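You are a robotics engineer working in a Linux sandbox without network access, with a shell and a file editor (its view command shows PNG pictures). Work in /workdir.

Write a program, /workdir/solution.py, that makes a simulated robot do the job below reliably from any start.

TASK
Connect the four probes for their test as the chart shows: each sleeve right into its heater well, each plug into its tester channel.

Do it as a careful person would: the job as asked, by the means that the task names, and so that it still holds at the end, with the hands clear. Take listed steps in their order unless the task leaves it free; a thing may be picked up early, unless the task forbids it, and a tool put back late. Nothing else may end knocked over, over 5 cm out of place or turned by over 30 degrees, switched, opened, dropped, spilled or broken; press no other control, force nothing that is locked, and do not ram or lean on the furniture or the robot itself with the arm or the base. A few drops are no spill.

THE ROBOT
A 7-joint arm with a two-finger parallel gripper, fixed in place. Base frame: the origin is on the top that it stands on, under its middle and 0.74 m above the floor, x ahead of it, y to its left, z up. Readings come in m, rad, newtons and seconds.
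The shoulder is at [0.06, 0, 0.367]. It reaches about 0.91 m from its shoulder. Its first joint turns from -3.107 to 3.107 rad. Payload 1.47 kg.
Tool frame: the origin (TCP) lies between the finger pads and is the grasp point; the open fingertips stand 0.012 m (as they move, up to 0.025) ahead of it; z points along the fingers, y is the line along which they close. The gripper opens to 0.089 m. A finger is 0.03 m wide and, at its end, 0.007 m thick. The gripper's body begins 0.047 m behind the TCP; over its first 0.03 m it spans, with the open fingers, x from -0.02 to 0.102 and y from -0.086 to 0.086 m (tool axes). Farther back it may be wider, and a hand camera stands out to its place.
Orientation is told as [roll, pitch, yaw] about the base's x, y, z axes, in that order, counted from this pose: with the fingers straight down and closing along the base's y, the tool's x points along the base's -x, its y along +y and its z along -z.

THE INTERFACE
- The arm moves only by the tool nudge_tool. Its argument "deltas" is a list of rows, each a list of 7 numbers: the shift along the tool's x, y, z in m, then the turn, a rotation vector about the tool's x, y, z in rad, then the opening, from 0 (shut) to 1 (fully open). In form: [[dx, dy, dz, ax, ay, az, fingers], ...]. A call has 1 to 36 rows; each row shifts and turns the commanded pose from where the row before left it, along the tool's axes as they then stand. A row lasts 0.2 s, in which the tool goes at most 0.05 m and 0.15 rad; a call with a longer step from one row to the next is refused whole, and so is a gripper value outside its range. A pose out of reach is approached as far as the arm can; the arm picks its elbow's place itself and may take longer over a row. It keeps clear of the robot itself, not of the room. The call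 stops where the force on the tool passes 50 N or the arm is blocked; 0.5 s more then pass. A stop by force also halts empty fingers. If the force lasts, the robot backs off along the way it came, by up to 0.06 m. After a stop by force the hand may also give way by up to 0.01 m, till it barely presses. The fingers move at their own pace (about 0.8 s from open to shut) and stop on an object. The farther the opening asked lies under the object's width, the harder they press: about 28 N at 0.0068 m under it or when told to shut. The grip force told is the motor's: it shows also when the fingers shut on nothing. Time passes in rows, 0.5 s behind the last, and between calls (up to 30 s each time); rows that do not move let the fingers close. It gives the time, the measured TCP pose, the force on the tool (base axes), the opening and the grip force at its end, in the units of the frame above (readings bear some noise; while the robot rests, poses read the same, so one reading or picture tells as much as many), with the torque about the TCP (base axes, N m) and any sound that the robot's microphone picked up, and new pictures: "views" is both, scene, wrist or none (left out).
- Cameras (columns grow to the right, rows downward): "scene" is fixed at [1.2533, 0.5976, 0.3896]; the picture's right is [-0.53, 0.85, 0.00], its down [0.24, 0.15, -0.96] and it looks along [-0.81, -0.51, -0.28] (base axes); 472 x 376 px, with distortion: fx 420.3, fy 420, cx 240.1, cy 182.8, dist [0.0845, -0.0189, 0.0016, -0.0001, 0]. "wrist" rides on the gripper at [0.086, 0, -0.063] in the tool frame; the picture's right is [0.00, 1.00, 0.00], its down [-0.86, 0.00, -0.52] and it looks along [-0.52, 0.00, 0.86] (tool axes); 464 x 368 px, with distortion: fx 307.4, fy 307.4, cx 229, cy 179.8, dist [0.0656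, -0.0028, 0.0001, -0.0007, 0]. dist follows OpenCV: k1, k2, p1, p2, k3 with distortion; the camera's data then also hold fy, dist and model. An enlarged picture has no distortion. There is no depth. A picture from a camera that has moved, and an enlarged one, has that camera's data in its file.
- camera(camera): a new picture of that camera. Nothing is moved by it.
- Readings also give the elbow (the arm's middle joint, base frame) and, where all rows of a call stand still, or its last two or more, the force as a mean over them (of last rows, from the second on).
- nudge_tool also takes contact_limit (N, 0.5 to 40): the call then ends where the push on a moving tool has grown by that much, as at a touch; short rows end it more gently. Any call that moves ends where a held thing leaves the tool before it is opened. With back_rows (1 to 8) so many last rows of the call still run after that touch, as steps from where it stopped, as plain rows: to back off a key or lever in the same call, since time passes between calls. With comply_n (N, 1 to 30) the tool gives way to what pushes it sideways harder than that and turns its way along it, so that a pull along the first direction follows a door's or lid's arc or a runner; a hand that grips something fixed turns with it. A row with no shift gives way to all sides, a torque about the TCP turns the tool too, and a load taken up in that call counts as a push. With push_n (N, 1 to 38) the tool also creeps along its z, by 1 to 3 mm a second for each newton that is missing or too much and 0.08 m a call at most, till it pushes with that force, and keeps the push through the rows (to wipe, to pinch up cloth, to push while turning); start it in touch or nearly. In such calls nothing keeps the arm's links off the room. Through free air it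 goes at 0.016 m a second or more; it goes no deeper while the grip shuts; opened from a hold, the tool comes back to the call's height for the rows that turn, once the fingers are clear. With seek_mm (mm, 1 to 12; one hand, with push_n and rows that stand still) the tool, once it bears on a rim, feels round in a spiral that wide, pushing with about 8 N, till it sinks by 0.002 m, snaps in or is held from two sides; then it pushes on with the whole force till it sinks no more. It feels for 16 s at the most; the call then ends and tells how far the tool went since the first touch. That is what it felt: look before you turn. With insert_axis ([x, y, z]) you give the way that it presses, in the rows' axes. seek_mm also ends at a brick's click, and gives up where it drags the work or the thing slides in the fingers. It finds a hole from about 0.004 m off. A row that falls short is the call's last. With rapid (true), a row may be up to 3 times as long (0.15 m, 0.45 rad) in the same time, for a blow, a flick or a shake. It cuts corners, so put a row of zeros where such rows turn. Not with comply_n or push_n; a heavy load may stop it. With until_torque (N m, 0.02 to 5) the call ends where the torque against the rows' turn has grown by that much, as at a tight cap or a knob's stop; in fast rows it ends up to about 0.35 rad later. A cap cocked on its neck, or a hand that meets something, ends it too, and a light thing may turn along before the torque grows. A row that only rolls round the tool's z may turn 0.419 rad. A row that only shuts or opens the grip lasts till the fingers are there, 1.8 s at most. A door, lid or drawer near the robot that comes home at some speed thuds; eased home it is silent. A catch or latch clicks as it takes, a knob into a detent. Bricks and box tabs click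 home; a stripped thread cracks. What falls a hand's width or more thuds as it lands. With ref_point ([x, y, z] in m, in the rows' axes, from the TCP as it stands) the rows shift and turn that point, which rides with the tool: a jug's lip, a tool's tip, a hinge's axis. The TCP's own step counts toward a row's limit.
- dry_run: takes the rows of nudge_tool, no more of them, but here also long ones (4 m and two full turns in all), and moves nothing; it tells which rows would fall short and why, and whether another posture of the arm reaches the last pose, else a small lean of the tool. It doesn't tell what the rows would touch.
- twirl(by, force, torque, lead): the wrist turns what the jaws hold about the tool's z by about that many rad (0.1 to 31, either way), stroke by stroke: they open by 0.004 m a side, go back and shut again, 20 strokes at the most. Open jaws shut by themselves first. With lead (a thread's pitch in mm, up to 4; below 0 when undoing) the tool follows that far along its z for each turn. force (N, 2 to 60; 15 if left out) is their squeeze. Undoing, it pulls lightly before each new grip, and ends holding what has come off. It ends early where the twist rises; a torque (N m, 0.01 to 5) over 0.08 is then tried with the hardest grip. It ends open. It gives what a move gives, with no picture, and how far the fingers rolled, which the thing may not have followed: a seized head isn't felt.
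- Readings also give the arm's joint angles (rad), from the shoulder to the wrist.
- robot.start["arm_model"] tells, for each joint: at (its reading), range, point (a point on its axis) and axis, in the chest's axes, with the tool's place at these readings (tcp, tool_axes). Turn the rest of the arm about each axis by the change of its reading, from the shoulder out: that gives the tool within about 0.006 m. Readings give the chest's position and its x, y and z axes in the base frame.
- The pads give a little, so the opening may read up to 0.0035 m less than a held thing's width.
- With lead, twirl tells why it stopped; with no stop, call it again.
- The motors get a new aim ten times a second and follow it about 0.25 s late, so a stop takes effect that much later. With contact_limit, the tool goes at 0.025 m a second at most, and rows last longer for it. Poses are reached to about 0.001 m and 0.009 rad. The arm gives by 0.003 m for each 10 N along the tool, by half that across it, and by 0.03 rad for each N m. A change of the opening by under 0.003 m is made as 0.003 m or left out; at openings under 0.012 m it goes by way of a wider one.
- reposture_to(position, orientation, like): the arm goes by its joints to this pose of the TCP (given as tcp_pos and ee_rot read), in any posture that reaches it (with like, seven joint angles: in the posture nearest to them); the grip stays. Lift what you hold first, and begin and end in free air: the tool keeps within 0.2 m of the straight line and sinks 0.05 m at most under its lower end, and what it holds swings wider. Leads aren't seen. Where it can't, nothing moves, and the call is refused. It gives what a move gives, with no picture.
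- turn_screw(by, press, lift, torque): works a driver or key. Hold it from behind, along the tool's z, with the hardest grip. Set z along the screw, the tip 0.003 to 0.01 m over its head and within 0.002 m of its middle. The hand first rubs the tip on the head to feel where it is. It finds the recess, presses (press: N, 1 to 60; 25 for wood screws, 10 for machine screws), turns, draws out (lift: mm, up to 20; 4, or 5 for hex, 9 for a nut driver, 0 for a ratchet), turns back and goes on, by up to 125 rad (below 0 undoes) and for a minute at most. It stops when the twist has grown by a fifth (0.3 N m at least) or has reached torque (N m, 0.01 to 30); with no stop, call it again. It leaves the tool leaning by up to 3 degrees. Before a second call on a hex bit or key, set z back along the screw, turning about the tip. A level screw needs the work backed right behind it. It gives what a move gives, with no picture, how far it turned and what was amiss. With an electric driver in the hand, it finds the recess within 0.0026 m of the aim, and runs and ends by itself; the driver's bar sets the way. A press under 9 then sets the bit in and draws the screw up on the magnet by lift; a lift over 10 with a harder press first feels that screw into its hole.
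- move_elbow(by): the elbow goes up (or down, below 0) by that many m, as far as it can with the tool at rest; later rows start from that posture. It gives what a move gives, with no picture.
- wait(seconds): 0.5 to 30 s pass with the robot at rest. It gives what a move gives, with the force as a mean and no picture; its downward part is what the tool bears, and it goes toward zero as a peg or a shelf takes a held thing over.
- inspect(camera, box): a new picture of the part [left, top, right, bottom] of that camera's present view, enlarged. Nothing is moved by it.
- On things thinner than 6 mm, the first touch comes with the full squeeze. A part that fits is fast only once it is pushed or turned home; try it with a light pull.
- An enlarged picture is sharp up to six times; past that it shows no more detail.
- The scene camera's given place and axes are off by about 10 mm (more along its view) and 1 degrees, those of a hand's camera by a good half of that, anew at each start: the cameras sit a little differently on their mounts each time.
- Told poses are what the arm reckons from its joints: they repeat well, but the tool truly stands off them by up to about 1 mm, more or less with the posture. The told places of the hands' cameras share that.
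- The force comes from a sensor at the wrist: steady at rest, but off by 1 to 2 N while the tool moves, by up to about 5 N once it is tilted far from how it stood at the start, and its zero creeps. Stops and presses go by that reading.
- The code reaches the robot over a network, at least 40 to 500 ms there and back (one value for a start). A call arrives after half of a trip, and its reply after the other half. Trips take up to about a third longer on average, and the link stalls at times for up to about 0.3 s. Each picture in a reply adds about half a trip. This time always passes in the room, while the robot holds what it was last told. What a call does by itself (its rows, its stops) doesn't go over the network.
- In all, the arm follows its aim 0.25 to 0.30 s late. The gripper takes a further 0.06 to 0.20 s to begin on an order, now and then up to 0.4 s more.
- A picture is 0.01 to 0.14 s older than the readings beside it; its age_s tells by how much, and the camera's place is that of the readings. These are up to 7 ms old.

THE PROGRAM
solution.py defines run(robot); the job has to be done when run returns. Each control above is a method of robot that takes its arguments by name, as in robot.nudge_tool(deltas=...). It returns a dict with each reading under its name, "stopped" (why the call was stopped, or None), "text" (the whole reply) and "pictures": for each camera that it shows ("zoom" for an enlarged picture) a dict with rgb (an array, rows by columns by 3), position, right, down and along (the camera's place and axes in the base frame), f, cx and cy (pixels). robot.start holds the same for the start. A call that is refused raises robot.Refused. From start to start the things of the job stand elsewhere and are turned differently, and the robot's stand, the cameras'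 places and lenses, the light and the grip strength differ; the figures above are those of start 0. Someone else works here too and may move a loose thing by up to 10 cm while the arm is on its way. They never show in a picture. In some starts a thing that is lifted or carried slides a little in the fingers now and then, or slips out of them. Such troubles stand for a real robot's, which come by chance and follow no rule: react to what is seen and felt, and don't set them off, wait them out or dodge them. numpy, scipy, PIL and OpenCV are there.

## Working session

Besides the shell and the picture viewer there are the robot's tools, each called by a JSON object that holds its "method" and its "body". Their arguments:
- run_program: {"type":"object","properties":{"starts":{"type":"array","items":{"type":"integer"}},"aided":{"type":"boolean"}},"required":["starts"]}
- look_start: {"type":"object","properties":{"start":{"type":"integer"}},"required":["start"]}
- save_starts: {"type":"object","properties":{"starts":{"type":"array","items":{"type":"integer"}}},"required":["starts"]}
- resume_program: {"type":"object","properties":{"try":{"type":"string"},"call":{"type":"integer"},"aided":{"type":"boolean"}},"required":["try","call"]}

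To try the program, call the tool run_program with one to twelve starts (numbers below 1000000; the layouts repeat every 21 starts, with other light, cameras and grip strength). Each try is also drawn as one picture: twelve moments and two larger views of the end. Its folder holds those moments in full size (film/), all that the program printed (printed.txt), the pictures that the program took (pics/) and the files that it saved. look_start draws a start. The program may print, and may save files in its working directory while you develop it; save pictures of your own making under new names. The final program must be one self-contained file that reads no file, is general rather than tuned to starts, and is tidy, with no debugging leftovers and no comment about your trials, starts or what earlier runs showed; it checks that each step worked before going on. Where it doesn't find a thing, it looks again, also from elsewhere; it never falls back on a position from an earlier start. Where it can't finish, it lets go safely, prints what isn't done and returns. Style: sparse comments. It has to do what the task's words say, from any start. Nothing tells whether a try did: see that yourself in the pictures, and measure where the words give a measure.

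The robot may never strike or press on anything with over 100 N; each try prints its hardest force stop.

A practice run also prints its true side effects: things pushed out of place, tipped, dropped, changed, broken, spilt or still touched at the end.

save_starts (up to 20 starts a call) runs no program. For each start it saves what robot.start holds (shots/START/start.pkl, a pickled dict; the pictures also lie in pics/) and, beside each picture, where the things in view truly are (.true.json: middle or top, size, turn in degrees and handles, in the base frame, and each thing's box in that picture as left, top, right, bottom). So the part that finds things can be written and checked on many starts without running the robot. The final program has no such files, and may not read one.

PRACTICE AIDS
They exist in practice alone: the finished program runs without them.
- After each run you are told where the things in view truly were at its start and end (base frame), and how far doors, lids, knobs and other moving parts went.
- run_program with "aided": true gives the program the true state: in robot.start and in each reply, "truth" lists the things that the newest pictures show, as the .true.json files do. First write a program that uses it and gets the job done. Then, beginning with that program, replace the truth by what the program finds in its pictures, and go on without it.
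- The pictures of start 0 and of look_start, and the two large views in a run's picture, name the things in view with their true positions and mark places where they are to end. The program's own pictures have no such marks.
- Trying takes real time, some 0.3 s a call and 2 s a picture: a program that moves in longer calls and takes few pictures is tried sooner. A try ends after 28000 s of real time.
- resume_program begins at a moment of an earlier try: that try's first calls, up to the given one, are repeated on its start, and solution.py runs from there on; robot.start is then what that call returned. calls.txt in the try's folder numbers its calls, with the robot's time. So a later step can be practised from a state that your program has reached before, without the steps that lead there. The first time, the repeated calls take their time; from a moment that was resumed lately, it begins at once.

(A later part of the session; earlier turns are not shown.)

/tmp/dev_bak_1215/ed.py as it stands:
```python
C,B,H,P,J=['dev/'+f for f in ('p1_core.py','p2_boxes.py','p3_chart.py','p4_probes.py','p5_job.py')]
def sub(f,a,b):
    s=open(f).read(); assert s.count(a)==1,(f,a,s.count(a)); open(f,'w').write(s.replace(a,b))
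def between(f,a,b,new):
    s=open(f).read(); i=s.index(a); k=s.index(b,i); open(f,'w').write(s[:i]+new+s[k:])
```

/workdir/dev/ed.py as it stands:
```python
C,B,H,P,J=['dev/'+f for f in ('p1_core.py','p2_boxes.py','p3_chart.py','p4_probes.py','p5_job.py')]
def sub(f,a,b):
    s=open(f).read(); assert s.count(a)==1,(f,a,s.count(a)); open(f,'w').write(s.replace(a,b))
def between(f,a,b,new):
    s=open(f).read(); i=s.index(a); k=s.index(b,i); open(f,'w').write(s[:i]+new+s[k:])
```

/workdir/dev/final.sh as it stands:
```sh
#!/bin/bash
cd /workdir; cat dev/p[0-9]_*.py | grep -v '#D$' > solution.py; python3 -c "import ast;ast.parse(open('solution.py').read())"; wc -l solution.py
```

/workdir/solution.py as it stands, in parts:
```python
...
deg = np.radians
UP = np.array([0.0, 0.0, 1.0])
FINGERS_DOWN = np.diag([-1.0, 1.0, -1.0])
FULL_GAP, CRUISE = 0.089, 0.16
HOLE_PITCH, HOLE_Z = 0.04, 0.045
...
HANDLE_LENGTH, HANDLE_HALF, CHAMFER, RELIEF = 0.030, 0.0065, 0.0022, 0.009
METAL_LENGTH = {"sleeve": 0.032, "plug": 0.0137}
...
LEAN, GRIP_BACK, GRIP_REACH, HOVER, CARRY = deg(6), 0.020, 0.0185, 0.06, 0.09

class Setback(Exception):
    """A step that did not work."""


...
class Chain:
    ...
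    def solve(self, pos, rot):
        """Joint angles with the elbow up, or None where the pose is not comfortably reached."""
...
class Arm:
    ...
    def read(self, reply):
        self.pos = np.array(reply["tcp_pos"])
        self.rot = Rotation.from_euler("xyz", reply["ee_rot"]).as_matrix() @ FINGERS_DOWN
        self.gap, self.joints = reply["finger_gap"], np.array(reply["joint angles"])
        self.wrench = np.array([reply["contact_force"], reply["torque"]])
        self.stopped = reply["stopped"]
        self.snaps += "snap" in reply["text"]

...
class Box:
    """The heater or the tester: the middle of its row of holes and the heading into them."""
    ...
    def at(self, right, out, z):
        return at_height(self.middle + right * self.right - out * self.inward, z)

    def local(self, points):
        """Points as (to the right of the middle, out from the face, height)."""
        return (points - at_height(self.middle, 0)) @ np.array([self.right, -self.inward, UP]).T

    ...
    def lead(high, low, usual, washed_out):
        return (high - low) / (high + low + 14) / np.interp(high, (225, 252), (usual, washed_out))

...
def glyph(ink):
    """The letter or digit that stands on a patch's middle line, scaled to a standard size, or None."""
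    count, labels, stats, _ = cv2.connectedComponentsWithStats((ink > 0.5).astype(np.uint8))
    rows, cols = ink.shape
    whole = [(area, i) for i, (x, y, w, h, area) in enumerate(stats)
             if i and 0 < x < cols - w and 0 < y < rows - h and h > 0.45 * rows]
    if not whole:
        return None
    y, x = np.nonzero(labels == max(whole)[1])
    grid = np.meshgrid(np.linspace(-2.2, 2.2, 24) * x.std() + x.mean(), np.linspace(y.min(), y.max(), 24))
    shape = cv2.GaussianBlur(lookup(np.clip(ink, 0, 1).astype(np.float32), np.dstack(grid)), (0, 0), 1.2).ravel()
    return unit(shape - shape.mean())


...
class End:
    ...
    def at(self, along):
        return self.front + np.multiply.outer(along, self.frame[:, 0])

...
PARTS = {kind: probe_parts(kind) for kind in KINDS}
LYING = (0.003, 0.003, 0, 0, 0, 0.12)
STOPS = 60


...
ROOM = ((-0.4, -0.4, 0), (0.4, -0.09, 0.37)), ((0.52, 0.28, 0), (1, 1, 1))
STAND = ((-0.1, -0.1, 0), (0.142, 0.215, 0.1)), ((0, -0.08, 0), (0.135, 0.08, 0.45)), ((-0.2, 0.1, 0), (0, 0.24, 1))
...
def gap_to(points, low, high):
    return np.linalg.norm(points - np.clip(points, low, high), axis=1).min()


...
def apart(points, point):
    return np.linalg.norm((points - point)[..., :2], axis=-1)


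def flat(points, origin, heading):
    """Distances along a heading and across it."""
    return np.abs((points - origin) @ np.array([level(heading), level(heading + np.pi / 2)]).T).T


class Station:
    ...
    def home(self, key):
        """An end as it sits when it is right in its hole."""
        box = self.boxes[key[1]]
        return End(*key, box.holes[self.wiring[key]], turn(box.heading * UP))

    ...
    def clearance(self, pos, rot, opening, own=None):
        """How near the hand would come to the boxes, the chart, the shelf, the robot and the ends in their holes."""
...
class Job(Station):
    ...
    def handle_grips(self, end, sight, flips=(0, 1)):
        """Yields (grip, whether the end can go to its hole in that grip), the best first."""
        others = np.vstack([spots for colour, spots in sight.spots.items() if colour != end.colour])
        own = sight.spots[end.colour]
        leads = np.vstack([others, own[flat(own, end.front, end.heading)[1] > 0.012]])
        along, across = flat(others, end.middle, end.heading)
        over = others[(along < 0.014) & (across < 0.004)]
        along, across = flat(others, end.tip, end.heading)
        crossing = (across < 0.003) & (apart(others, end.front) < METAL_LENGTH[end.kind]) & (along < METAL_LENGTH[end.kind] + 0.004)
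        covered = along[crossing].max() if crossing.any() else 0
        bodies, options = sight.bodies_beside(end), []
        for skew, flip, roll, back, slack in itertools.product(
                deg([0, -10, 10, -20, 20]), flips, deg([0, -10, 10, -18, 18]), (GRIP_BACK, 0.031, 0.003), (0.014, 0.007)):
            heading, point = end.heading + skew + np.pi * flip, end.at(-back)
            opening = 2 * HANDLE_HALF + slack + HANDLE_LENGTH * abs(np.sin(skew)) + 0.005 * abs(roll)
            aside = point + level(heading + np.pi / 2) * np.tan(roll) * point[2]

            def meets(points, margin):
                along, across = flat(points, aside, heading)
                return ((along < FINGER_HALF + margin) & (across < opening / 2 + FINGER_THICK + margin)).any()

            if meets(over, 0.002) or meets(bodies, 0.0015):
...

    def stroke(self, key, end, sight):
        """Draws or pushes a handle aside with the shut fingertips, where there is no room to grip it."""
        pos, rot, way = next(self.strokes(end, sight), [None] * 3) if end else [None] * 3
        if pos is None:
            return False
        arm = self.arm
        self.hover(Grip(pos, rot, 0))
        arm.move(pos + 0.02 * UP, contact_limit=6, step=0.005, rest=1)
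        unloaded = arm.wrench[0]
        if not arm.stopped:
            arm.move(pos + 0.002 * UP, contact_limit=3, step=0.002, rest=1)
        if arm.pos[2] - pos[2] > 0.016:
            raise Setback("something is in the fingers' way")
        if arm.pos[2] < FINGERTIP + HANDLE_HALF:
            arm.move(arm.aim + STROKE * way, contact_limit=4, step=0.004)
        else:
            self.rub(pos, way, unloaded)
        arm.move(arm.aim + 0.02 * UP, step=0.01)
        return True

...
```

```bash
cd /workdir; awk 'length>120{print FNR": "$0}' solution.py; python3 - <<'EOF'
import ast,re
src=open('/workdir/solution.py').read(); t=ast.parse(src)
names=set()
for n in ast.walk(t):
    if isinstance(n,(ast.FunctionDef,ast.ClassDef)): names.add(n.name)
    if isinstance(n,ast.Name) and isinstance(n.ctx,ast.Store): names.add(n.id)
    if isinstance(n,ast.Attribute) and isinstance(n.ctx,ast.Store): names.add(n.attr)
    if isinstance(n,ast.alias): names.add(n.asname or n.name)
    if isinstance(n,ast.arg): names.add(n.arg)
print([n for n in names if len(re.findall(r'\b'+n+r'\b',src))<2])
for f in ast.walk(t):
    if isinstance(f,ast.FunctionDef):
        st={n.id for n in ast.walk(f) if isinstance(n,ast.Name) and isinstance(n.ctx,ast.Store)}|{a.arg for a in f.args.args}
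        ld={n.id for n in ast.walk(f) if isinstance(n,ast.Name) and isinstance(n.ctx,ast.Load)}
        u=st-ld-{'_','self'}
        if u: print(f.name,u)
EOF
```

```text
475:         ranked = sorted((np.array(likeness)[range(4), order].sum(), order) for order in itertools.permutations(range(4)))
526:     corners = [(half - CHAMFER * (1 - face)) * sign for face in np.eye(3) for sign in itertools.product((-1, 1), repeat=3)]
563:     """For each outline point: the edges along its normal, how a nudge moves it there, its weight, whether it is coloured."""
685:     end = max(fits, key=lambda e: e.score - 0.1 * abs(e.pitch - expected.pitch) - 5 * np.linalg.norm(e.middle - expected.middle))
859:         sheet = bench.at(0, -0.2, 0.17) + across[..., None] * bench.right + up[..., None] * (0.87 * UP + 0.5 * bench.inward)
860:         for right, (lean, distance) in itertools.product((0, 0.1, -0.1, 0.2, -0.2), ((30, 0.5), (18, 0.46), (35, 0.56))):
887:         gaps += [gap_to(self.bench.local(points), *solid) for solid in ROOM] + [gap_to(points, *solid) for solid in STAND]
888:         gaps += [gap_to(Box(self.home(key).front, self.bench.heading).local(points), (-0.007, 0, 0), (0.007, 0.045, 0.052))
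947:         crossing = (across < 0.003) & (apart(others, end.front) < METAL_LENGTH[end.kind]) & (along < METAL_LENGTH[end.kind] + 0.004)
951:                 deg([0, -10, 10, -20, 20]), flips, deg([0, -10, 10, -18, 18]), (GRIP_BACK, 0.031, 0.003), (0.014, 0.007)):
1152:             if self.clearance(pos, rot, 0.014, key) > 0.0008 and all(self.arm.chain.solve(pos + way, rot) is not None for way in ways):
['run']
glyph {'count'}
stroke {'key'}
```

```bash
cd /workdir; python3 - <<'EOF'
exec(open('dev/ed.py').read())
sub(H,'''        ranked = sorted((np.array(likeness)[range(4), order].sum(), order) for order in itertools.permutations(range(4)))
''','''        orders = itertools.permutations(range(4))
        ranked = sorted((np.array(likeness)[range(4), order].sum(), order) for order in orders)
''')
sub(H,'    count, labels, stats, _ = cv2.connectedComponentsWithStats((ink','    _, labels, stats, _ = cv2.connectedComponentsWithStats((ink')
sub(P,'''    corners = [(half - CHAMFER * (1 - face)) * sign for face in np.eye(3) for sign in itertools.product((-1, 1), repeat=3)]
''','''    signs = list(itertools.product((-1, 1), repeat=3))
    corners = [(half - CHAMFER * (1 - face)) * sign for face in np.eye(3) for sign in signs]
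''')
sub(P,'"""For each outline point: the edges along its normal, how a nudge moves it there, its weight, whether it is coloured."""',
 '"""For each outline point: the edges along its normal, how a nudge moves it, its weight, if it is coloured."""')
sub(P,'''    end = max(fits, key=lambda e: e.score - 0.1 * abs(e.pitch - expected.pitch) - 5 * np.linalg.norm(e.middle - expected.middle))
''','''    end = max(fits, key=lambda e: e.score - 0.1 * abs(e.pitch - expected.pitch)
              - 5 * np.linalg.norm(e.middle - expected.middle))
''')
sub(J,'''        sheet = bench.at(0, -0.2, 0.17) + across[..., None] * bench.right + up[..., None] * (0.87 * UP + 0.5 * bench.inward)
        for right, (lean, distance) in itertools.product((0, 0.1, -0.1, 0.2, -0.2), ((30, 0.5), (18, 0.46), (35, 0.56))):
''','''        slope, stances = 0.87 * UP + 0.5 * bench.inward, ((30, 0.5), (18, 0.46), (35, 0.56))
        sheet = bench.at(0, -0.2, 0.17) + across[..., None] * bench.right + up[..., None] * slope
        for right, (lean, distance) in itertools.product((0, 0.1, -0.1, 0.2, -0.2), stances):
''')
sub(J,'''        gaps += [gap_to(self.bench.local(points), *solid) for solid in ROOM] + [gap_to(points, *solid) for solid in STAND]
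        gaps += [gap_to(Box(self.home(key).front, self.bench.heading).local(points), (-0.007, 0, 0), (0.007, 0.045, 0.052))
                 for key in self.placed - {own}]
''','''        gaps += [gap_to(self.bench.local(points), *solid) for solid in ROOM]
        gaps += [gap_to(points, *solid) for solid in STAND]
        holes = [Box(self.home(key).front, self.bench.heading) for key in self.placed - {own}]
        gaps += [gap_to(hole.local(points), (-0.007, 0, 0), (0.007, 0.045, 0.052)) for hole in holes]
''')
sub(J,'''        along, across = flat(others, end.tip, end.heading)
        crossing = (across < 0.003) & (apart(others, end.front) < METAL_LENGTH[end.kind]) & (along < METAL_LENGTH[end.kind] + 0.004)
        covered = along[crossing].max() if crossing.any() else 0
''','''        metal, (along, across) = METAL_LENGTH[end.kind], flat(others, end.tip, end.heading)
        covered = along[(across < 0.003) & (along < metal + 0.004) & (apart(others, end.front) < metal)].max(initial=0)
''')
sub(J,'''        for skew, flip, roll, back, slack in itertools.product(
                deg([0, -10, 10, -20, 20]), flips, deg([0, -10, 10, -18, 18]), (GRIP_BACK, 0.031, 0.003), (0.014, 0.007)):
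''','''        skews, rolls, backs = deg([0, -10, 10, -20, 20]), deg([0, -10, 10, -18, 18]), (GRIP_BACK, 0.031, 0.003)
        for skew, flip, roll, back, slack in itertools.product(skews, flips, rolls, backs, (0.014, 0.007)):
''')
sub(J,'''            if self.clearance(pos, rot, 0.014, key) > 0.0008 and all(self.arm.chain.solve(pos + way, rot) is not None for way in ways):
                return rot
''','''            clear = self.clearance(pos, rot, 0.014, key) > 0.0008
            if clear and all(self.arm.chain.solve(pos + way, rot) is not None for way in ways):
                return rot
''')
sub(J,'def stroke(self, key, end, sight):','def stroke(self, _, end, sight):')
EOF
dev/final.sh;  awk 'length>120{print FNR": "$0}' solution.py; sed -n 750,800p solution.py; sed -n 1395,1440p solution.py
```

```text
1442 solution.py
        """Points that fill the handles and the metal of the other ends."""
        others = [other for other in self.ends if np.linalg.norm(other.middle - end.middle) > 0.008]
        return np.reshape([e.at(x) + side * e.frame[:, 1] * (HANDLE_HALF if x < 0.002 else METAL_RADIUS[e.kind])
                           for e in others for x in np.linspace(-HANDLE_LENGTH, METAL_LENGTH[e.kind], 20)
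                           for side in (-1, 0, 1)], (-1, 3))


def thinned(points):
    return points[np.unique(np.rint(points[:, :2] / 0.0015), axis=0, return_index=True)[1]]

# behind: how far the gripped point is from the end's metal; covered: how much of the metal lies under another lead.
Grip = namedtuple("Grip", "pos rot opening point heading behind covered", defaults=(None, None, 0, 0))
HANDLE_GAP, LEAD_GAP = (0.005, 0.0195), (0.0015, 0.0075)
HEMMED, STROKE = 0.075, 0.06
# Solids by two corners: the chart and the shelf in the bench's terms; the robot's plate, column and post.
ROOM = ((-0.4, -0.4, 0), (0.4, -0.09, 0.37)), ((0.52, 0.28, 0), (1, 1, 1))
STAND = ((-0.1, -0.1, 0), (0.142, 0.215, 0.1)), ((0, -0.08, 0), (0.135, 0.08, 0.45)), ((-0.2, 0.1, 0), (0, 0.24, 1))


def hand_points(opening):
    """Points that fill the fingers, the gripper and its camera, in the tool's axes."""
    half = opening / 2
    blocks = ((-0.014, 0.014, half + FINGER_THICK, 0.005, FINGERTIP), (-0.016, 0.016, half + 0.018, -0.02, 0.005),
              (-0.019, 0.019, half + 0.036, -0.044, -0.02), (-0.019, 0.019, half + 0.0505, -0.08, -0.044),
              (0.02, 0.11, 0.045, -0.1, -0.045), (-0.04, 0.04, 0.055, -0.2, -0.08))
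    return np.vstack([np.stack(np.meshgrid(np.linspace(x0, x1, 4), np.linspace(-y, y, 5), np.linspace(z0, z1, 6)), -1)
                      .reshape(-1, 3) for x0, x1, y, z0, z1 in blocks])


def gap_to(points, low, high):
    return np.linalg.norm(points - np.clip(points, low, high), axis=1).min()


def grip_pose(point, rot, opening, floor):
    """Tool position that has the point between the fingers, their lowest corner no lower than floor."""
    lowest = (point[2] + FINGERTIP * rot[2, 2] - FINGER_HALF * abs(rot[2, 0])
              - (opening / 2 + FINGER_THICK) * abs(rot[2, 1]))
    return point - rot[:, 2] * max(GRIP_REACH, (lowest - floor) / rot[2, 2])


def other_kind(kind):
    return KINDS[1 - KINDS.index(kind)]


def apart(points, point):
    return np.linalg.norm((points - point)[..., :2], axis=-1)


def flat(points, origin, heading):
    """Distances along a heading and across it."""
    return np.abs((points - origin) @ np.array([level(heading), level(heading + np.pi / 2)]).T).T
        if out < HEMMED and (abs(right) < 0.25 or self.due(key)) and not ready:
            return cost - 1.0 + out
        nearest = min(self.bench.local(end.middle)[1] for k, (end, _) in self.loose.items() if k[0] == key[0])
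        return cost + nearest + 0.04 * (not ready) + 2 * (not self.due(key))

    def step(self):
        """Brings one end nearer to being connected, and looks at the box afterward."""
        proud = [key for key in self.proud if self.setbacks[key] < 4 or len(self.placed) == len(self.wiring)]
        if not proud:
            self.survey()
        key = proud[0] if proud else min((key for key in self.wiring if key not in self.placed), key=self.urgency)
        before, failed = set(self.placed), False
        try:
            self.press_home(key) if proud else self.advance(key)
        except (Setback, self.arm.robot.Refused):
            failed = True
        self.let_go()
        for kind in KINDS:
            if kind == key[1] and (failed or proud) or any(k[1] == kind for k in self.placed - before):
                self.check(kind)
        self.setbacks[key] += failed or key == self.last and key in self.undone()
        self.last = key

    def undone(self):
        return [key for key in itertools.product(COLOURS, KINDS) if key not in self.placed or key in self.proud]

    def work(self):
        self.set_up()
        for _ in range(70):
            self.step()
            if not self.undone():
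                for kind in KINDS:
                    self.check(kind)
                if not self.undone():
                    return
        raise Setback("too many steps went wrong")


def run(robot):
    job = Job(robot)
    try:
        job.work()
        outcome = "All four probes are connected as the chart shows."
    except (Setback, robot.Refused) as reason:
        outcome = f"Not done ({reason}). Not connected: {', '.join(' '.join(key) for key in job.undone())}."
    job.let_go()
```

```bash
cd /workdir; python3 - <<'EOF'
exec(open('dev/ed.py').read())
s=open(J).read(); i=s.index('def hand_points'); open(J,'w').write('\n\n'+s[i:])
sub(P,'''LYING = (0.003, 0.003, 0, 0, 0, 0.12)
STOPS = 60
''','')
between(C,'FULL_GAP, CRUISE = 0.089, 0.16','class Setback','''
FULL_GAP, FINGERTIP, FINGER_HALF, FINGER_THICK = 0.089, 0.0255, 0.015, 0.007
HOLE_PITCH, HOLE_Z = 0.04, 0.045
BENCH_HALF, BENCH_DEPTH = 0.5, 0.305
# Solids by two corners: the chart and the shelf in the bench's terms; the robot's plate, column and post.
ROOM = ((-0.4, -0.4, 0), (0.4, -0.09, 0.37)), ((0.52, 0.28, 0), (1, 1, 1))
STAND = ((-0.1, -0.1, 0), (0.142, 0.215, 0.1)), ((0, -0.08, 0), (0.135, 0.08, 0.45)), ((-0.2, 0.1, 0), (0, 0.24, 1))

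COLOURS, KINDS = ("red", "blue", "green", "yellow"), ("sleeve", "plug")
HANDLE_LENGTH, HANDLE_HALF, CHAMFER, RELIEF, LEAD_LENGTH = 0.030, 0.0065, 0.0022, 0.009, 0.39
METAL_LENGTH = {"sleeve": 0.032, "plug": 0.0137}
METAL_RADIUS = {"sleeve": 0.00375, "plug": 0.0016}
HANDLE_GAP, LEAD_GAP = (0.005, 0.0195), (0.0015, 0.0075)
EDGEWISE = 0.016  # A wider grip holds the square handle by two opposite edges.

CRUISE, CARRY, HOVER, STROKE, HEMMED = 0.16, 0.09, 0.06, 0.06, 0.075
LEAN, GRIP_BACK, GRIP_REACH = deg(6), 0.020, 0.0185
LYING, STOPS = (0.003, 0.003, 0, 0, 0, 0.12), 60

# behind: how far the gripped point is from the end's metal; covered: how much of the metal lies under another lead.
Grip = namedtuple("Grip", "pos rot opening point heading behind covered", defaults=(None, None, 0, 0))


''')
for f in (B,H,P):
    s=open(f).read(); open(f,'w').write('\n\n'+s.strip('\n')+'\n')
EOF
dev/final.sh; sed -n 1,45p solution.py; python3 - <<'EOF'
import re
s=open('/workdir/solution.py').read()
print(len(re.findall(r'\n\n\n\n',s)), [m.group(0) for m in re.finditer(r'[^\n]\n\n?(def|class) \w+',s)], re.findall(r' +\n',s))
import importlib.util
sp=importlib.util.spec_from_file_location('s','/workdir/solution.py'); m=importlib.util.module_from_spec(sp); sp.loader.exec_module(m); print('ok')
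EOF
rm -rf __pycache__; cp solution.py dev/final_v1.py; md5sum solution.py
```

```text
1444 solution.py
"""Connects four probes between a heater block and a tester, as their chart shows."""
import itertools
from collections import Counter, namedtuple

import cv2
import numpy as np
from scipy import ndimage
from scipy.optimize import least_squares
from scipy.spatial import cKDTree
from scipy.spatial.transform import Rotation

deg = np.radians
UP = np.array([0.0, 0.0, 1.0])
FINGERS_DOWN = np.diag([-1.0, 1.0, -1.0])

FULL_GAP, FINGERTIP, FINGER_HALF, FINGER_THICK = 0.089, 0.0255, 0.015, 0.007
HOLE_PITCH, HOLE_Z = 0.04, 0.045
BENCH_HALF, BENCH_DEPTH = 0.5, 0.305
# Solids by two corners: the chart and the shelf in the bench's terms; the robot's plate, column and post.
ROOM = ((-0.4, -0.4, 0), (0.4, -0.09, 0.37)), ((0.52, 0.28, 0), (1, 1, 1))
STAND = ((-0.1, -0.1, 0), (0.142, 0.215, 0.1)), ((0, -0.08, 0), (0.135, 0.08, 0.45)), ((-0.2, 0.1, 0), (0, 0.24, 1))

COLOURS, KINDS = ("red", "blue", "green", "yellow"), ("sleeve", "plug")
HANDLE_LENGTH, HANDLE_HALF, CHAMFER, RELIEF, LEAD_LENGTH = 0.030, 0.0065, 0.0022, 0.009, 0.39
METAL_LENGTH = {"sleeve": 0.032, "plug": 0.0137}
METAL_RADIUS = {"sleeve": 0.00375, "plug": 0.0016}
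HANDLE_GAP, LEAD_GAP = (0.005, 0.0195), (0.0015, 0.0075)
EDGEWISE = 0.016  # A wider grip holds the square handle by two opposite edges.

CRUISE, CARRY, HOVER, STROKE, HEMMED = 0.16, 0.09, 0.06, 0.06, 0.075
LEAN, GRIP_BACK, GRIP_REACH = deg(6), 0.020, 0.0185
LYING, STOPS = (0.003, 0.003, 0, 0, 0, 0.12), 60

# behind: how far the gripped point is from the end's metal; covered: how much of the metal lies under another lead.
Grip = namedtuple("Grip", "pos rot opening point heading behind covered", defaults=(None, None, 0, 0))


class Setback(Exception):
    """A step that did not work."""


def unit(v):
    return v / np.linalg.norm(v)


1 [] []
ok
2ccaa31450c848194d73c39e86b92955  solution.py
```

{"method": "run_program", "body": {"starts": [70014,70015,70016,70017,70018,70019,70020,70021,70022,70023,70024,70025]}}

```text
start 70014: the program ran to its end; ended at 1020 s after 644 calls; force stops 1, the hardest at 50 N; side effects: none; picture: runs/035_start70014/film.png
truly, at the start (base frame, m): red probe lead middle [0.436, 0.138, 0.003]; red probe sleeve middle [0.655, 0.08, 0.007], turned 163.0 degrees; red jack plug middle [0.227, 0.193, 0.007], turned 141.0 degrees; blue probe lead middle [0.434, 0.207, 0.003]; blue probe sleeve middle [0.659, 0.183, 0.007], turned -6.0 degrees; blue jack plug middle [0.218, 0.23, 0.007], turned 179.0 degrees; green probe lead middle [0.576, 0.043, 0.003]; green probe sleeve middle [0.8, 0.012, 0.007], turned -2.0 degrees; green jack plug middle [0.361, 0.073, 0.007], turned 163.0 degrees; yellow probe lead middle [0.643, 0.079, 0.003]; yellow probe sleeve middle [0.862, 0.127, 0.007], turned 10.0 degrees; yellow jack plug middle [0.43, 0.039, 0.007], turned -171.0 degrees
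truly, at the end (base frame, m): red probe lead middle [0.53, 0.1, 0.034]; red probe sleeve middle [0.68, 0.004, 0.045], turned 149.0 degrees; red jack plug middle [0.38, 0.013, 0.045], turned 104.0 degrees; blue probe lead middle [0.553, 0.124, 0.023]; blue probe sleeve middle [0.64, 0.004, 0.045], turned 105.0 degrees; blue jack plug middle [0.46, 0.013, 0.045], turned 113.0 degrees; green probe lead middle [0.456, 0.101, 0.026]; green probe sleeve middle [0.6, 0.004, 0.045], turned 27.0 degrees; green jack plug middle [0.34, 0.014, 0.045], turned 14.0 degrees; yellow probe lead middle [0.511, 0.116, 0.021]; yellow probe sleeve middle [0.56, 0.004, 0.045], turned -139.0 degrees; yellow jack plug middle [0.42, 0.013, 0.045], turned 151.0 degrees; test chart middle [0.579, -0.251, 0.173], turned 174.0 degrees
All four probes are connected as the chart shows.

start 70015: the program ran to its end; ended at 837 s after 530 calls; force stops 0; side effects: none; picture: runs/035_start70015/film.png
truly, at the start (base frame, m): red probe lead middle [0.438, 0.286, 0.003]; red probe sleeve middle [0.664, 0.264, 0.007], turned 6.0 degrees; red jack plug middle [0.223, 0.308, 0.007], turned 148.0 degrees; blue probe lead middle [0.544, 0.354, 0.003]; blue probe sleeve middle [0.77, 0.349, 0.007], turned -1.0 degrees; blue jack plug middle [0.327, 0.359, 0.007], turned -176.0 degrees; green probe lead middle [0.509, 0.161, 0.003]; green probe sleeve middle [0.734, 0.14, 0.007], turned -2.0 degrees; green jack plug middle [0.293, 0.182, 0.007], turned 172.0 degrees; yellow probe lead middle [0.638, 0.227, 0.003]; yellow probe sleeve middle [0.858, 0.177, 0.007], turned -20.0 degrees; yellow jack plug middle [0.426, 0.274, 0.007], turned 173.0 degrees; test chart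 middle [0.487, -0.161, 0.173], turned -179.0 degrees
truly, at the end (base frame, m): red probe lead middle [0.58, 0.199, 0.031]; red probe sleeve middle [0.73, 0.104, 0.045], turned 150.0 degrees; red jack plug middle [0.43, 0.113, 0.045], turned 41.0 degrees; blue probe lead middle [0.604, 0.223, 0.024]; blue probe sleeve middle [0.69, 0.104, 0.045], turned 35.0 degrees; blue jack plug middle [0.51, 0.113, 0.045], turned 78.0 degrees; green probe lead middle [0.522, 0.21, 0.022]; green probe sleeve middle [0.65, 0.104, 0.045], turned 169.0 degrees; green jack plug middle [0.39, 0.113, 0.045], turned 81.0 degrees; yellow probe lead middle [0.534, 0.217, 0.02]; yellow probe sleeve middle [0.61, 0.104, 0.045], turned 113.0 degrees; yellow jack plug middle [0.47, 0.113, 0.045], turned 111.0 degrees; test chart middle [0.487, -0.161, 0.173], turned -179.0 degrees
All four probes are connected as the chart shows.

start 70016: the program ran to its end; ended at 768 s after 442 calls; force stops 0; side effects: none; picture: runs/035_start70016/film.png
truly, at the start (base frame, m): red probe lead middle [0.386, 0.229, 0.003]; red probe sleeve middle [0.609, 0.195, 0.007], turned 4.0 degrees; red jack plug middle [0.172, 0.268, 0.007], turned 142.0 degrees; blue probe lead middle [0.409, 0.319, 0.003]; blue probe sleeve middle [0.635, 0.325, 0.007], turned 2.0 degrees; blue jack plug middle [0.192, 0.314, 0.007], turned -173.0 degrees; green probe lead middle [0.461, 0.181, 0.003]; green probe sleeve middle [0.687, 0.177, 0.007], turned 13.0 degrees; green jack plug middle [0.244, 0.186, 0.007], turned 177.0 degrees; yellow probe lead middle [0.616, 0.24, 0.003]; yellow probe sleeve middle [0.841, 0.235, 0.007], turned -8.0 degrees; yellow jack plug middle [0.399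, 0.243, 0.007], turned -174.0 degrees; test chart middle [0.429, -0.185, 0.173], turned -178.0 degrees
truly, at the end (base frame, m): red probe lead middle [0.531, 0.148, 0.028]; red probe sleeve middle [0.68, 0.054, 0.045], turned 20.0 degrees; red jack plug middle [0.38, 0.063, 0.045], turned 70.0 degrees; blue probe lead middle [0.554, 0.174, 0.024]; blue probe sleeve middle [0.64, 0.054, 0.045], turned 144.0 degrees; blue jack plug middle [0.46, 0.063, 0.045], turned 75.0 degrees; green probe lead middle [0.471, 0.158, 0.021]; green probe sleeve middle [0.6, 0.054, 0.045], turned 103.0 degrees; green jack plug middle [0.34, 0.063, 0.045], turned 78.0 degrees; yellow probe lead middle [0.489, 0.175, 0.022]; yellow probe sleeve middle [0.56, 0.054, 0.045], turned 122.0 degrees; yellow jack plug middle [0.42, 0.063, 0.045], turned 89.0 degrees; test chart middle [0.429, -0.185, 0.173], turned -178.0 degrees
truly, parts that move: flat sample box right front ear turns from 90 (shut) to 0 (open) degrees: -0 at the start, -0 to -0 on the way, -0 at the end; flat sample box right side turns from 90 (shut) to 0 (open) degrees: 0 at the start, 0 to 0 on the way, 0 at the end; flat sample box right back ear turns from 90 (shut) to 0 (open) degrees: 0 at the start, 0 to 0 on the way, 0 at the end
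All four probes are connected as the chart shows.

start 70017: the program ran to its end; ended at 717 s after 486 calls; force stops 0; side effects: none; picture: runs/035_start70017/film.png
truly, at the start (base frame, m): red probe lead middle [0.622, 0.204, 0.003]; red probe sleeve middle [0.848, 0.219, 0.007], turned 14.0 degrees; red jack plug middle [0.406, 0.185, 0.007], turned 155.0 degrees; blue probe lead middle [0.484, 0.252, 0.003]; blue probe sleeve middle [0.708, 0.287, 0.007], turned 9.0 degrees; blue jack plug middle [0.27, 0.218, 0.007], turned -166.0 degrees; green probe lead middle [0.612, 0.107, 0.003]; green probe sleeve middle [0.838, 0.111, 0.007], turned 4.0 degrees; green jack plug middle [0.395, 0.103, 0.007], turned 178.0 degrees; yellow probe lead middle [0.476, 0.211, 0.003]; yellow probe sleeve middle [0.698, 0.246, 0.007], turned 0.0 degrees; yellow jack plug middle [0.265, 0.166, 0.007], turned -162.0 degrees; test chart middle [0.512, -0.195, 0.173], turned 174.0 degrees
truly, at the end (base frame, m): red probe lead middle [0.576, 0.149, 0.032]; red probe sleeve middle [0.73, 0.054, 0.045], turned 83.0 degrees; red jack plug middle [0.43, 0.063, 0.045], turned 126.0 degrees; blue probe lead middle [0.606, 0.172, 0.022]; blue probe sleeve middle [0.69, 0.054, 0.045], turned 145.0 degrees; blue jack plug middle [0.51, 0.063, 0.045], turned 45.0 degrees; green probe lead middle [0.522, 0.158, 0.021]; green probe sleeve middle [0.65, 0.054, 0.045], turned 64.0 degrees; green jack plug middle [0.39, 0.063, 0.045], turned 101.0 degrees; yellow probe lead middle [0.531, 0.162, 0.03]; yellow probe sleeve middle [0.61, 0.054, 0.045], turned 136.0 degrees; yellow jack plug middle [0.47, 0.063, 0.045], turned 54.0 degrees; test chart middle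 [0.512, -0.195, 0.173], turned 174.0 degrees
truly, parts that move: flat sample box right side turns from 90 (shut) to 0 (open) degrees: 0 at the start, 0 to 0 on the way, 0 at the end
All four probes are connected as the chart shows.

start 70018: the program ran to its end; ended at 1047 s after 642 calls; force stops 0; side effects: none; picture: runs/035_start70018/film.png
truly, at the start (base frame, m): red probe lead middle [0.542, 0.177, 0.004]; red probe sleeve middle [0.758, 0.215, 0.007], turned -15.0 degrees; red jack plug middle [0.345, 0.096, 0.007], turned -101.0 degrees; blue probe lead middle [0.431, 0.212, 0.003]; blue probe sleeve middle [0.656, 0.233, 0.007], turned 5.0 degrees; blue jack plug middle [0.215, 0.193, 0.007], turned -171.0 degrees; green probe lead middle [0.436, 0.122, 0.004]; green probe sleeve middle [0.661, 0.118, 0.007], turned -45.0 degrees; green jack plug middle [0.22, 0.135, 0.007], turned -129.0 degrees; yellow probe lead middle [0.608, 0.165, 0.003]; yellow probe sleeve middle [0.832, 0.15, 0.007], turned -11.0 degrees; yellow jack plug middle [0.392, 0.181, 0.007], turned 179.0 degrees
truly, at the end (base frame, m): red probe lead middle [0.574, 0.137, 0.027]; red probe sleeve middle [0.73, 0.054, 0.045], turned 0.0 degrees; red jack plug middle [0.43, 0.063, 0.045], turned -66.0 degrees; blue probe lead middle [0.602, 0.173, 0.022]; blue probe sleeve middle [0.69, 0.054, 0.045], turned 60.0 degrees; blue jack plug middle [0.51, 0.063, 0.045], turned 136.0 degrees; green probe lead middle [0.521, 0.159, 0.021]; green probe sleeve middle [0.65, 0.054, 0.045], turned 49.0 degrees; green jack plug middle [0.39, 0.063, 0.045], turned 125.0 degrees; yellow probe lead middle [0.543, 0.175, 0.025]; yellow probe sleeve middle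 [0.61, 0.054, 0.045], turned 123.0 degrees; yellow jack plug middle [0.47, 0.063, 0.045], turned 88.0 degrees; test chart middle [0.491, -0.212, 0.173], turned 177.0 degrees
All four probes are connected as the chart shows.

start 70019: the program ran to its end; ended at 906 s after 561 calls; force stops 0; side effects: none; picture: runs/035_start70019/film.png
truly, at the start (base frame, m): red probe lead middle [0.515, 0.057, 0.004]; red probe sleeve middle [0.734, 0.098, 0.007], turned 44.0 degrees; red jack plug middle [0.335, -0.052, 0.007], turned 179.0 degrees; blue probe lead middle [0.454, 0.191, 0.003]; blue probe sleeve middle [0.676, 0.152, 0.006], turned -17.0 degrees; blue jack plug middle [0.238, 0.206, 0.007], turned -124.0 degrees; green probe lead middle [0.436, 0.024, 0.003]; green probe sleeve middle [0.66, 0.037, 0.007], turned 6.0 degrees; green jack plug middle [0.219, 0.015, 0.007], turned 178.0 degrees; yellow probe lead middle [0.56, 0.169, 0.003]; yellow probe sleeve middle [0.783, 0.202, 0.007], turned 1.0 degrees; yellow jack plug middle [0.346, 0.132, 0.007], turned -174.0 degrees; test chart middle [0.628, -0.309, 0.173], turned 180.0 degrees
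truly, at the end (base frame, m): red probe lead middle [0.581, 0.048, 0.028]; red probe sleeve middle [0.73, -0.046, 0.045], turned 155.0 degrees; red jack plug middle [0.43, -0.037, 0.045], turned 61.0 degrees; blue probe lead middle [0.6, 0.073, 0.022]; blue probe sleeve middle [0.69, -0.046, 0.045], turned 74.0 degrees; blue jack plug middle [0.51, -0.037, 0.045], turned 111.0 degrees; green probe lead middle [0.521, 0.058, 0.021]; green probe sleeve middle [0.65, -0.046, 0.045], turned 113.0 degrees; green jack plug middle [0.39, -0.037, 0.045], turned 122.0 degrees; yellow probe lead middle [0.539, 0.075, 0.022]; yellow probe sleeve middle [0.61, -0.046, 0.045], turned 158.0 degrees; yellow jack plug middle [0.47, -0.037, 0.045], turned 132.0 degrees; test chart middle [0.628, -0.309, 0.173], turned 180.0 degrees
All four probes are connected as the chart shows.

start 70020: the program ran to its end; ended at 726 s after 459 calls; force stops 0; side effects: none; picture: runs/035_start70020/film.png
truly, at the start (base frame, m): red probe lead middle [0.435, 0.191, 0.003]; red probe sleeve middle [0.659, 0.216, 0.006], turned 14.0 degrees; red jack plug middle [0.219, 0.176, 0.007], turned 167.0 degrees; blue probe lead middle [0.388, 0.312, 0.003]; blue probe sleeve middle [0.614, 0.294, 0.007], turned -4.0 degrees; blue jack plug middle [0.172, 0.329, 0.007], turned -179.0 degrees; green probe lead middle [0.559, 0.187, 0.004]; green probe sleeve middle [0.782, 0.207, 0.007], turned 49.0 degrees; green jack plug middle [0.344, 0.165, 0.007], turned 88.0 degrees; yellow probe lead middle [0.581, 0.134, 0.003]; yellow probe sleeve middle [0.806, 0.153, 0.007], turned -2.0 degrees; yellow jack plug middle [0.365, 0.113, 0.007], turned -169.0 degrees
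truly, at the end (base frame, m): red probe lead middle [0.528, 0.147, 0.025]; red probe sleeve middle [0.68, 0.054, 0.045], turned 44.0 degrees; red jack plug middle [0.38, 0.063, 0.045], turned 97.0 degrees; blue probe lead middle [0.554, 0.174, 0.023]; blue probe sleeve middle [0.64, 0.054, 0.045], turned 85.0 degrees; blue jack plug middle [0.46, 0.063, 0.045], turned 44.0 degrees; green probe lead middle [0.476, 0.151, 0.023]; green probe sleeve middle [0.6, 0.054, 0.045], turned 39.0 degrees; green jack plug middle [0.34, 0.063, 0.045], turned 54.0 degrees; yellow probe lead middle [0.489, 0.175, 0.021]; yellow probe sleeve middle [0.56, 0.054, 0.045], turned 60.0 degrees; yellow jack plug middle [0.42, 0.063, 0.045], turned 148.0 degrees; test chart middle [0.575, -0.191, 0.173], turned -179.0 degrees
All four probes are connected as the chart shows.

start 70021: the program ran to its end; ended at 861 s after 463 calls; force stops 0; side effects: none; picture: runs/035_start70021/film.png
truly, at the start (base frame, m): red probe lead middle [0.548, 0.128, 0.003]; red probe sleeve middle [0.772, 0.096, 0.007], turned 4.0 degrees; red jack plug middle [0.333, 0.16, 0.007], turned 146.0 degrees; blue probe lead middle [0.349, 0.266, 0.003]; blue probe sleeve middle [0.574, 0.289, 0.007], turned 6.0 degrees; blue jack plug middle [0.133, 0.243, 0.007], turned -169.0 degrees; green probe lead middle [0.367, 0.104, 0.003]; green probe sleeve middle [0.588, 0.057, 0.007], turned -9.0 degrees; green jack plug middle [0.155, 0.151, 0.007], turned 165.0 degrees; yellow probe lead middle [0.443, 0.2, 0.003]; yellow probe sleeve middle [0.668, 0.225, 0.007], turned 0.0 degrees; yellow jack plug middle [0.228, 0.174, 0.007], turned -168.0 degrees; test chart middle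 [0.464, -0.257, 0.173], turned 175.0 degrees
truly, at the end (base frame, m): red probe lead middle [0.481, 0.098, 0.028]; red probe sleeve middle [0.63, 0.004, 0.045], turned 95.0 degrees; red jack plug middle [0.33, 0.013, 0.045], turned 88.0 degrees; blue probe lead middle [0.503, 0.124, 0.023]; blue probe sleeve middle [0.59, 0.004, 0.045], turned 128.0 degrees; blue jack plug middle [0.41, 0.013, 0.045], turned 81.0 degrees; green probe lead middle [0.421, 0.108, 0.021]; green probe sleeve middle [0.55, 0.004, 0.045], turned 54.0 degrees; green jack plug middle [0.29, 0.013, 0.045], turned 85.0 degrees; yellow probe lead middle [0.439, 0.125, 0.021]; yellow probe sleeve middle [0.51, 0.004, 0.045], turned 75.0 degrees; yellow jack plug middle [0.37, 0.013, 0.045], turned 88.0 degrees; test chart middle [0.464, -0.257, 0.173], turned 175.0 degrees
truly, parts that move: flat sample box right back ear turns from 90 (shut) to 0 (open) degrees: 0 at the start, 0 to 0 on the way, 0 at the end; flat sample box right side turns from 90 (shut) to 0 (open) degrees: 0 at the start, 0 to 0 on the way, 0 at the end; flat sample box right front ear turns from 90 (shut) to 0 (open) degrees: -0 at the start, -0 to -0 on the way, -0 at the end
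All four probes are connected as the chart shows.

start 70022: the program ran to its end; ended at 787 s after 527 calls; force stops 0; side effects: none; picture: runs/035_start70022/film.png
truly, at the start (base frame, m): red probe lead middle [0.481, 0.258, 0.004]; red probe sleeve middle [0.707, 0.252, 0.008], turned 74.0 degrees; red jack plug middle [0.265, 0.265, 0.007], turned 102.0 degrees; blue probe lead middle [0.456, 0.363, 0.003]; blue probe sleeve middle [0.682, 0.348, 0.007], turned -4.0 degrees; blue jack plug middle [0.24, 0.378, 0.007], turned -178.0 degrees; green probe lead middle [0.37, 0.157, 0.003]; green probe sleeve middle [0.588, 0.215, 0.007], turned 18.0 degrees; green jack plug middle [0.16, 0.102, 0.007], turned -168.0 degrees; yellow probe lead middle [0.571, 0.269, 0.003]; yellow probe sleeve middle [0.789, 0.211, 0.007], turned -26.0 degrees; yellow jack plug middle [0.36, 0.323, 0.007], turned 170.0 degrees
truly, at the end (base frame, m): red probe lead middle [0.481, 0.199, 0.03]; red probe sleeve middle [0.63, 0.104, 0.045], turned 97.0 degrees; red jack plug middle [0.33, 0.113, 0.045], turned 57.0 degrees; blue probe lead middle [0.503, 0.224, 0.024]; blue probe sleeve middle [0.59, 0.104, 0.045], turned 115.0 degrees; blue jack plug middle [0.41, 0.113, 0.045], turned 56.0 degrees; green probe lead middle [0.421, 0.208, 0.021]; green probe sleeve middle [0.55, 0.104, 0.045], turned 40.0 degrees; green jack plug middle [0.29, 0.113, 0.045], turned 103.0 degrees; yellow probe lead middle [0.448, 0.221, 0.021]; yellow probe sleeve middle [0.51, 0.104, 0.045], turned 79.0 degrees; yellow jack plug middle [0.37, 0.113, 0.045], turned 42.0 degrees; test chart middle [0.449, -0.151, 0.173], turned -180.0 degrees
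truly, parts that move: flat sample box right back ear turns from 90 (shut) to 0 (open) degrees: 0 at the start, 0 to 0 on the way, 0 at the end; flat sample box right side turns from 90 (shut) to 0 (open) degrees: 0 at the start, 0 to 0 on the way, 0 at the end; flat sample box right lid wing turns from 90 (shut) to 0 (open) degrees: 0 at the start, 0 to 0 on the way, 0 at the end; flat sample box right front ear turns from 90 (shut) to 0 (open) degrees: -0 at the start, -0 to -0 on the way, -0 at the end
All four probes are connected as the chart shows.

start 70023: the program ran to its end; ended at 852 s after 544 calls; force stops 0; side effects: none; picture: runs/035_start70023/film.png
truly, at the start (base frame, m): red probe lead middle [0.432, 0.127, 0.003]; red probe sleeve middle [0.652, 0.179, 0.007], turned 27.0 degrees; red jack plug middle [0.221, 0.079, 0.007], turned 173.0 degrees; blue probe lead middle [0.44, 0.253, 0.003]; blue probe sleeve middle [0.664, 0.286, 0.007], turned 9.0 degrees; blue jack plug middle [0.226, 0.221, 0.007], turned -166.0 degrees; green probe lead middle [0.55, 0.085, 0.004]; green probe sleeve middle [0.773, 0.104, 0.007], turned 45.0 degrees; green jack plug middle [0.336, 0.065, 0.007], turned 95.0 degrees; yellow probe lead middle [0.51, 0.087, 0.003]; yellow probe sleeve middle [0.734, 0.062, 0.007], turned -5.0 degrees; yellow jack plug middle [0.296, 0.116, 0.007], turned 174.0 degrees
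truly, at the end (base frame, m): red probe lead middle [0.526, 0.093, 0.022]; red probe sleeve middle [0.68, 0.004, 0.045], turned 67.0 degrees; red jack plug middle [0.38, 0.013, 0.045], turned 14.0 degrees; blue probe lead middle [0.554, 0.123, 0.022]; blue probe sleeve middle [0.64, 0.004, 0.045], turned 167.0 degrees; blue jack plug middle [0.46, 0.013, 0.045], turned 111.0 degrees; green probe lead middle [0.474, 0.102, 0.023]; green probe sleeve middle [0.6, 0.004, 0.045], turned 134.0 degrees; green jack plug middle [0.34, 0.013, 0.045], turned 82.0 degrees; yellow probe lead middle [0.497, 0.104, 0.022]; yellow probe sleeve middle [0.56, 0.004, 0.045], turned 2.0 degrees; yellow jack plug middle [0.42, 0.013, 0.045], turned 112.0 degrees; test chart middle [0.55, -0.239, 0.173], turned -178.0 degrees
All four probes are connected as the chart shows.

start 70024: the program ran to its end; ended at 726 s after 462 calls; force stops 0; side effects: none; picture: runs/035_start70024/film.png
truly, at the start (base frame, m): red probe lead middle [0.458, 0.217, 0.003]; red probe sleeve middle [0.684, 0.215, 0.007], turned 14.0 degrees; red jack plug middle [0.241, 0.224, 0.007], turned 151.0 degrees; blue probe lead middle [0.48, 0.274, 0.003]; blue probe sleeve middle [0.706, 0.283, 0.007], turned 3.0 degrees; blue jack plug middle [0.263, 0.264, 0.007], turned -172.0 degrees; green probe lead middle [0.611, 0.116, 0.003]; green probe sleeve middle [0.835, 0.086, 0.007], turned -4.0 degrees; green jack plug middle [0.396, 0.146, 0.007], turned 169.0 degrees; yellow probe lead middle [0.572, 0.191, 0.003]; yellow probe sleeve middle [0.797, 0.205, 0.007], turned 12.0 degrees; yellow jack plug middle [0.354, 0.189, 0.007], turned 146.0 degrees; box of nitrile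 gloves middle [-0.15, 0.58, 0.357], turned 90.0 degrees
truly, at the end (base frame, m): red probe lead middle [0.58, 0.149, 0.031]; red probe sleeve middle [0.73, 0.054, 0.045], turned 57.0 degrees; red jack plug middle [0.43, 0.063, 0.045], turned 94.0 degrees; blue probe lead middle [0.603, 0.174, 0.024]; blue probe sleeve middle [0.69, 0.054, 0.045], turned 104.0 degrees; blue jack plug middle [0.51, 0.063, 0.045], turned 81.0 degrees; green probe lead middle [0.521, 0.158, 0.021]; green probe sleeve middle [0.65, 0.054, 0.045], turned 102.0 degrees; green jack plug middle [0.39, 0.063, 0.045], turned 94.0 degrees; yellow probe lead middle [0.54, 0.174, 0.02]; yellow probe sleeve middle [0.61, 0.054, 0.045], turned 53.0 degrees; yellow jack plug middle [0.47, 0.063, 0.045], turned 144.0 degrees; test chart middle [0.48, -0.187, 0.173], turned 177.0 degrees
All four probes are connected as the chart shows.

start 70025: the program ran to its end; ended at 730 s after 516 calls; force stops 0; side effects: none; picture: runs/035_start70025/film.png
truly, at the start (base frame, m): red probe lead middle [0.378, -0.021, 0.003]; red probe sleeve middle [0.604, -0.021, 0.007], turned 12.0 degrees; red jack plug middle [0.161, -0.019, 0.007], turned 154.0 degrees; blue probe lead middle [0.432, 0.226, 0.003]; blue probe sleeve middle [0.657, 0.211, 0.007], turned -3.0 degrees; blue jack plug middle [0.215, 0.24, 0.007], turned -178.0 degrees; green probe lead middle [0.434, 0.085, 0.003]; green probe sleeve middle [0.657, 0.059, 0.007], turned -4.0 degrees; green jack plug middle [0.222, 0.13, 0.007], turned 160.0 degrees; yellow probe lead middle [0.503, 0.122, 0.004]; yellow probe sleeve middle [0.725, 0.167, 0.007], turned 10.0 degrees; yellow jack plug middle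 [0.296, 0.06, 0.007], turned -158.0 degrees
truly, at the end (base frame, m): red probe lead middle [0.537, 0.045, 0.025]; red probe sleeve middle [0.68, -0.046, 0.045], turned 46.0 degrees; red jack plug middle [0.38, -0.037, 0.045], turned 78.0 degrees; blue probe lead middle [0.553, 0.074, 0.023]; blue probe sleeve middle [0.64, -0.046, 0.045], turned 129.0 degrees; blue jack plug middle [0.46, -0.037, 0.045], turned 113.0 degrees; green probe lead middle [0.472, 0.06, 0.028]; green probe sleeve middle [0.6, -0.046, 0.045], turned 44.0 degrees; green jack plug middle [0.34, -0.037, 0.045], turned -18.0 degrees; yellow probe lead middle [0.489, 0.074, 0.02]; yellow probe sleeve middle [0.56, -0.046, 0.045], turned 68.0 degrees; yellow jack plug middle [0.42, -0.037, 0.045], turned 154.0 degrees; test chart middle [0.545, -0.293, 0.173], turned 179.0 degrees
truly, parts that move: flat sample box right front ear turns from 90 (shut) to 0 (open) degrees: -0 at the start, -0 to -0 on the way, -0 at the end
All four probes are connected as the chart shows.
```

```bash
cd /workdir; ls runs/035_start70014; ls runs/035_start70014/pics | wc -l; head -c 600 runs/035_start70014/calls.txt; grep -n -i "limit\|pop\|thud" runs/035_start70014/calls.txt | grep -v contact_limit | head; for d in runs/035*; do echo $d $(grep -c -i "pop" $d/calls.txt); done
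```

```text
calls.txt
film
film.png
pics
printed.txt
solution.py
206
1 1.1 s nudge_tool
2 4.4 s nudge_tool
3 5.5 s nudge_tool
4 5.7 s camera
5 7.3 s nudge_tool
6 8.5 s nudge_tool
7 8.6 s inspect
8 10.7 s nudge_tool
9 11.8 s nudge_tool
10 12.0 s inspect
11 14.1 s nudge_tool
12 15.2 s nudge_tool
13 15.4 s inspect
14 17.4 s nudge_tool
15 18.6 s nudge_tool
16 18.8 s inspect
17 20.6 s nudge_tool
18 21.8 s nudge_tool
19 21.9 s inspect
20 23.0 s nudge_tool
21 24.6 s nudge_tool
22 25.7 s nudge_tool
23 25.9 s inspect
24 26.9 s nudge_tool
25 28.7 s nudge_tool
26 29.8 s nudge_tool
27 30.0 s inspect
28 32.1 s nudge_tool
29 33.2 s nudge_tool
30 33.4 s inspect
31 35.5 s nudgruns/035_start70014 0
runs/035_start70015 0
runs/035_start70016 0
runs/035_start70017 0
runs/035_start70018 0
runs/035_start70019 0
runs/035_start70020 0
runs/035_start70021 0
runs/035_start70022 0
runs/035_start70023 0
runs/035_start70024 0
runs/035_start70025 0
```

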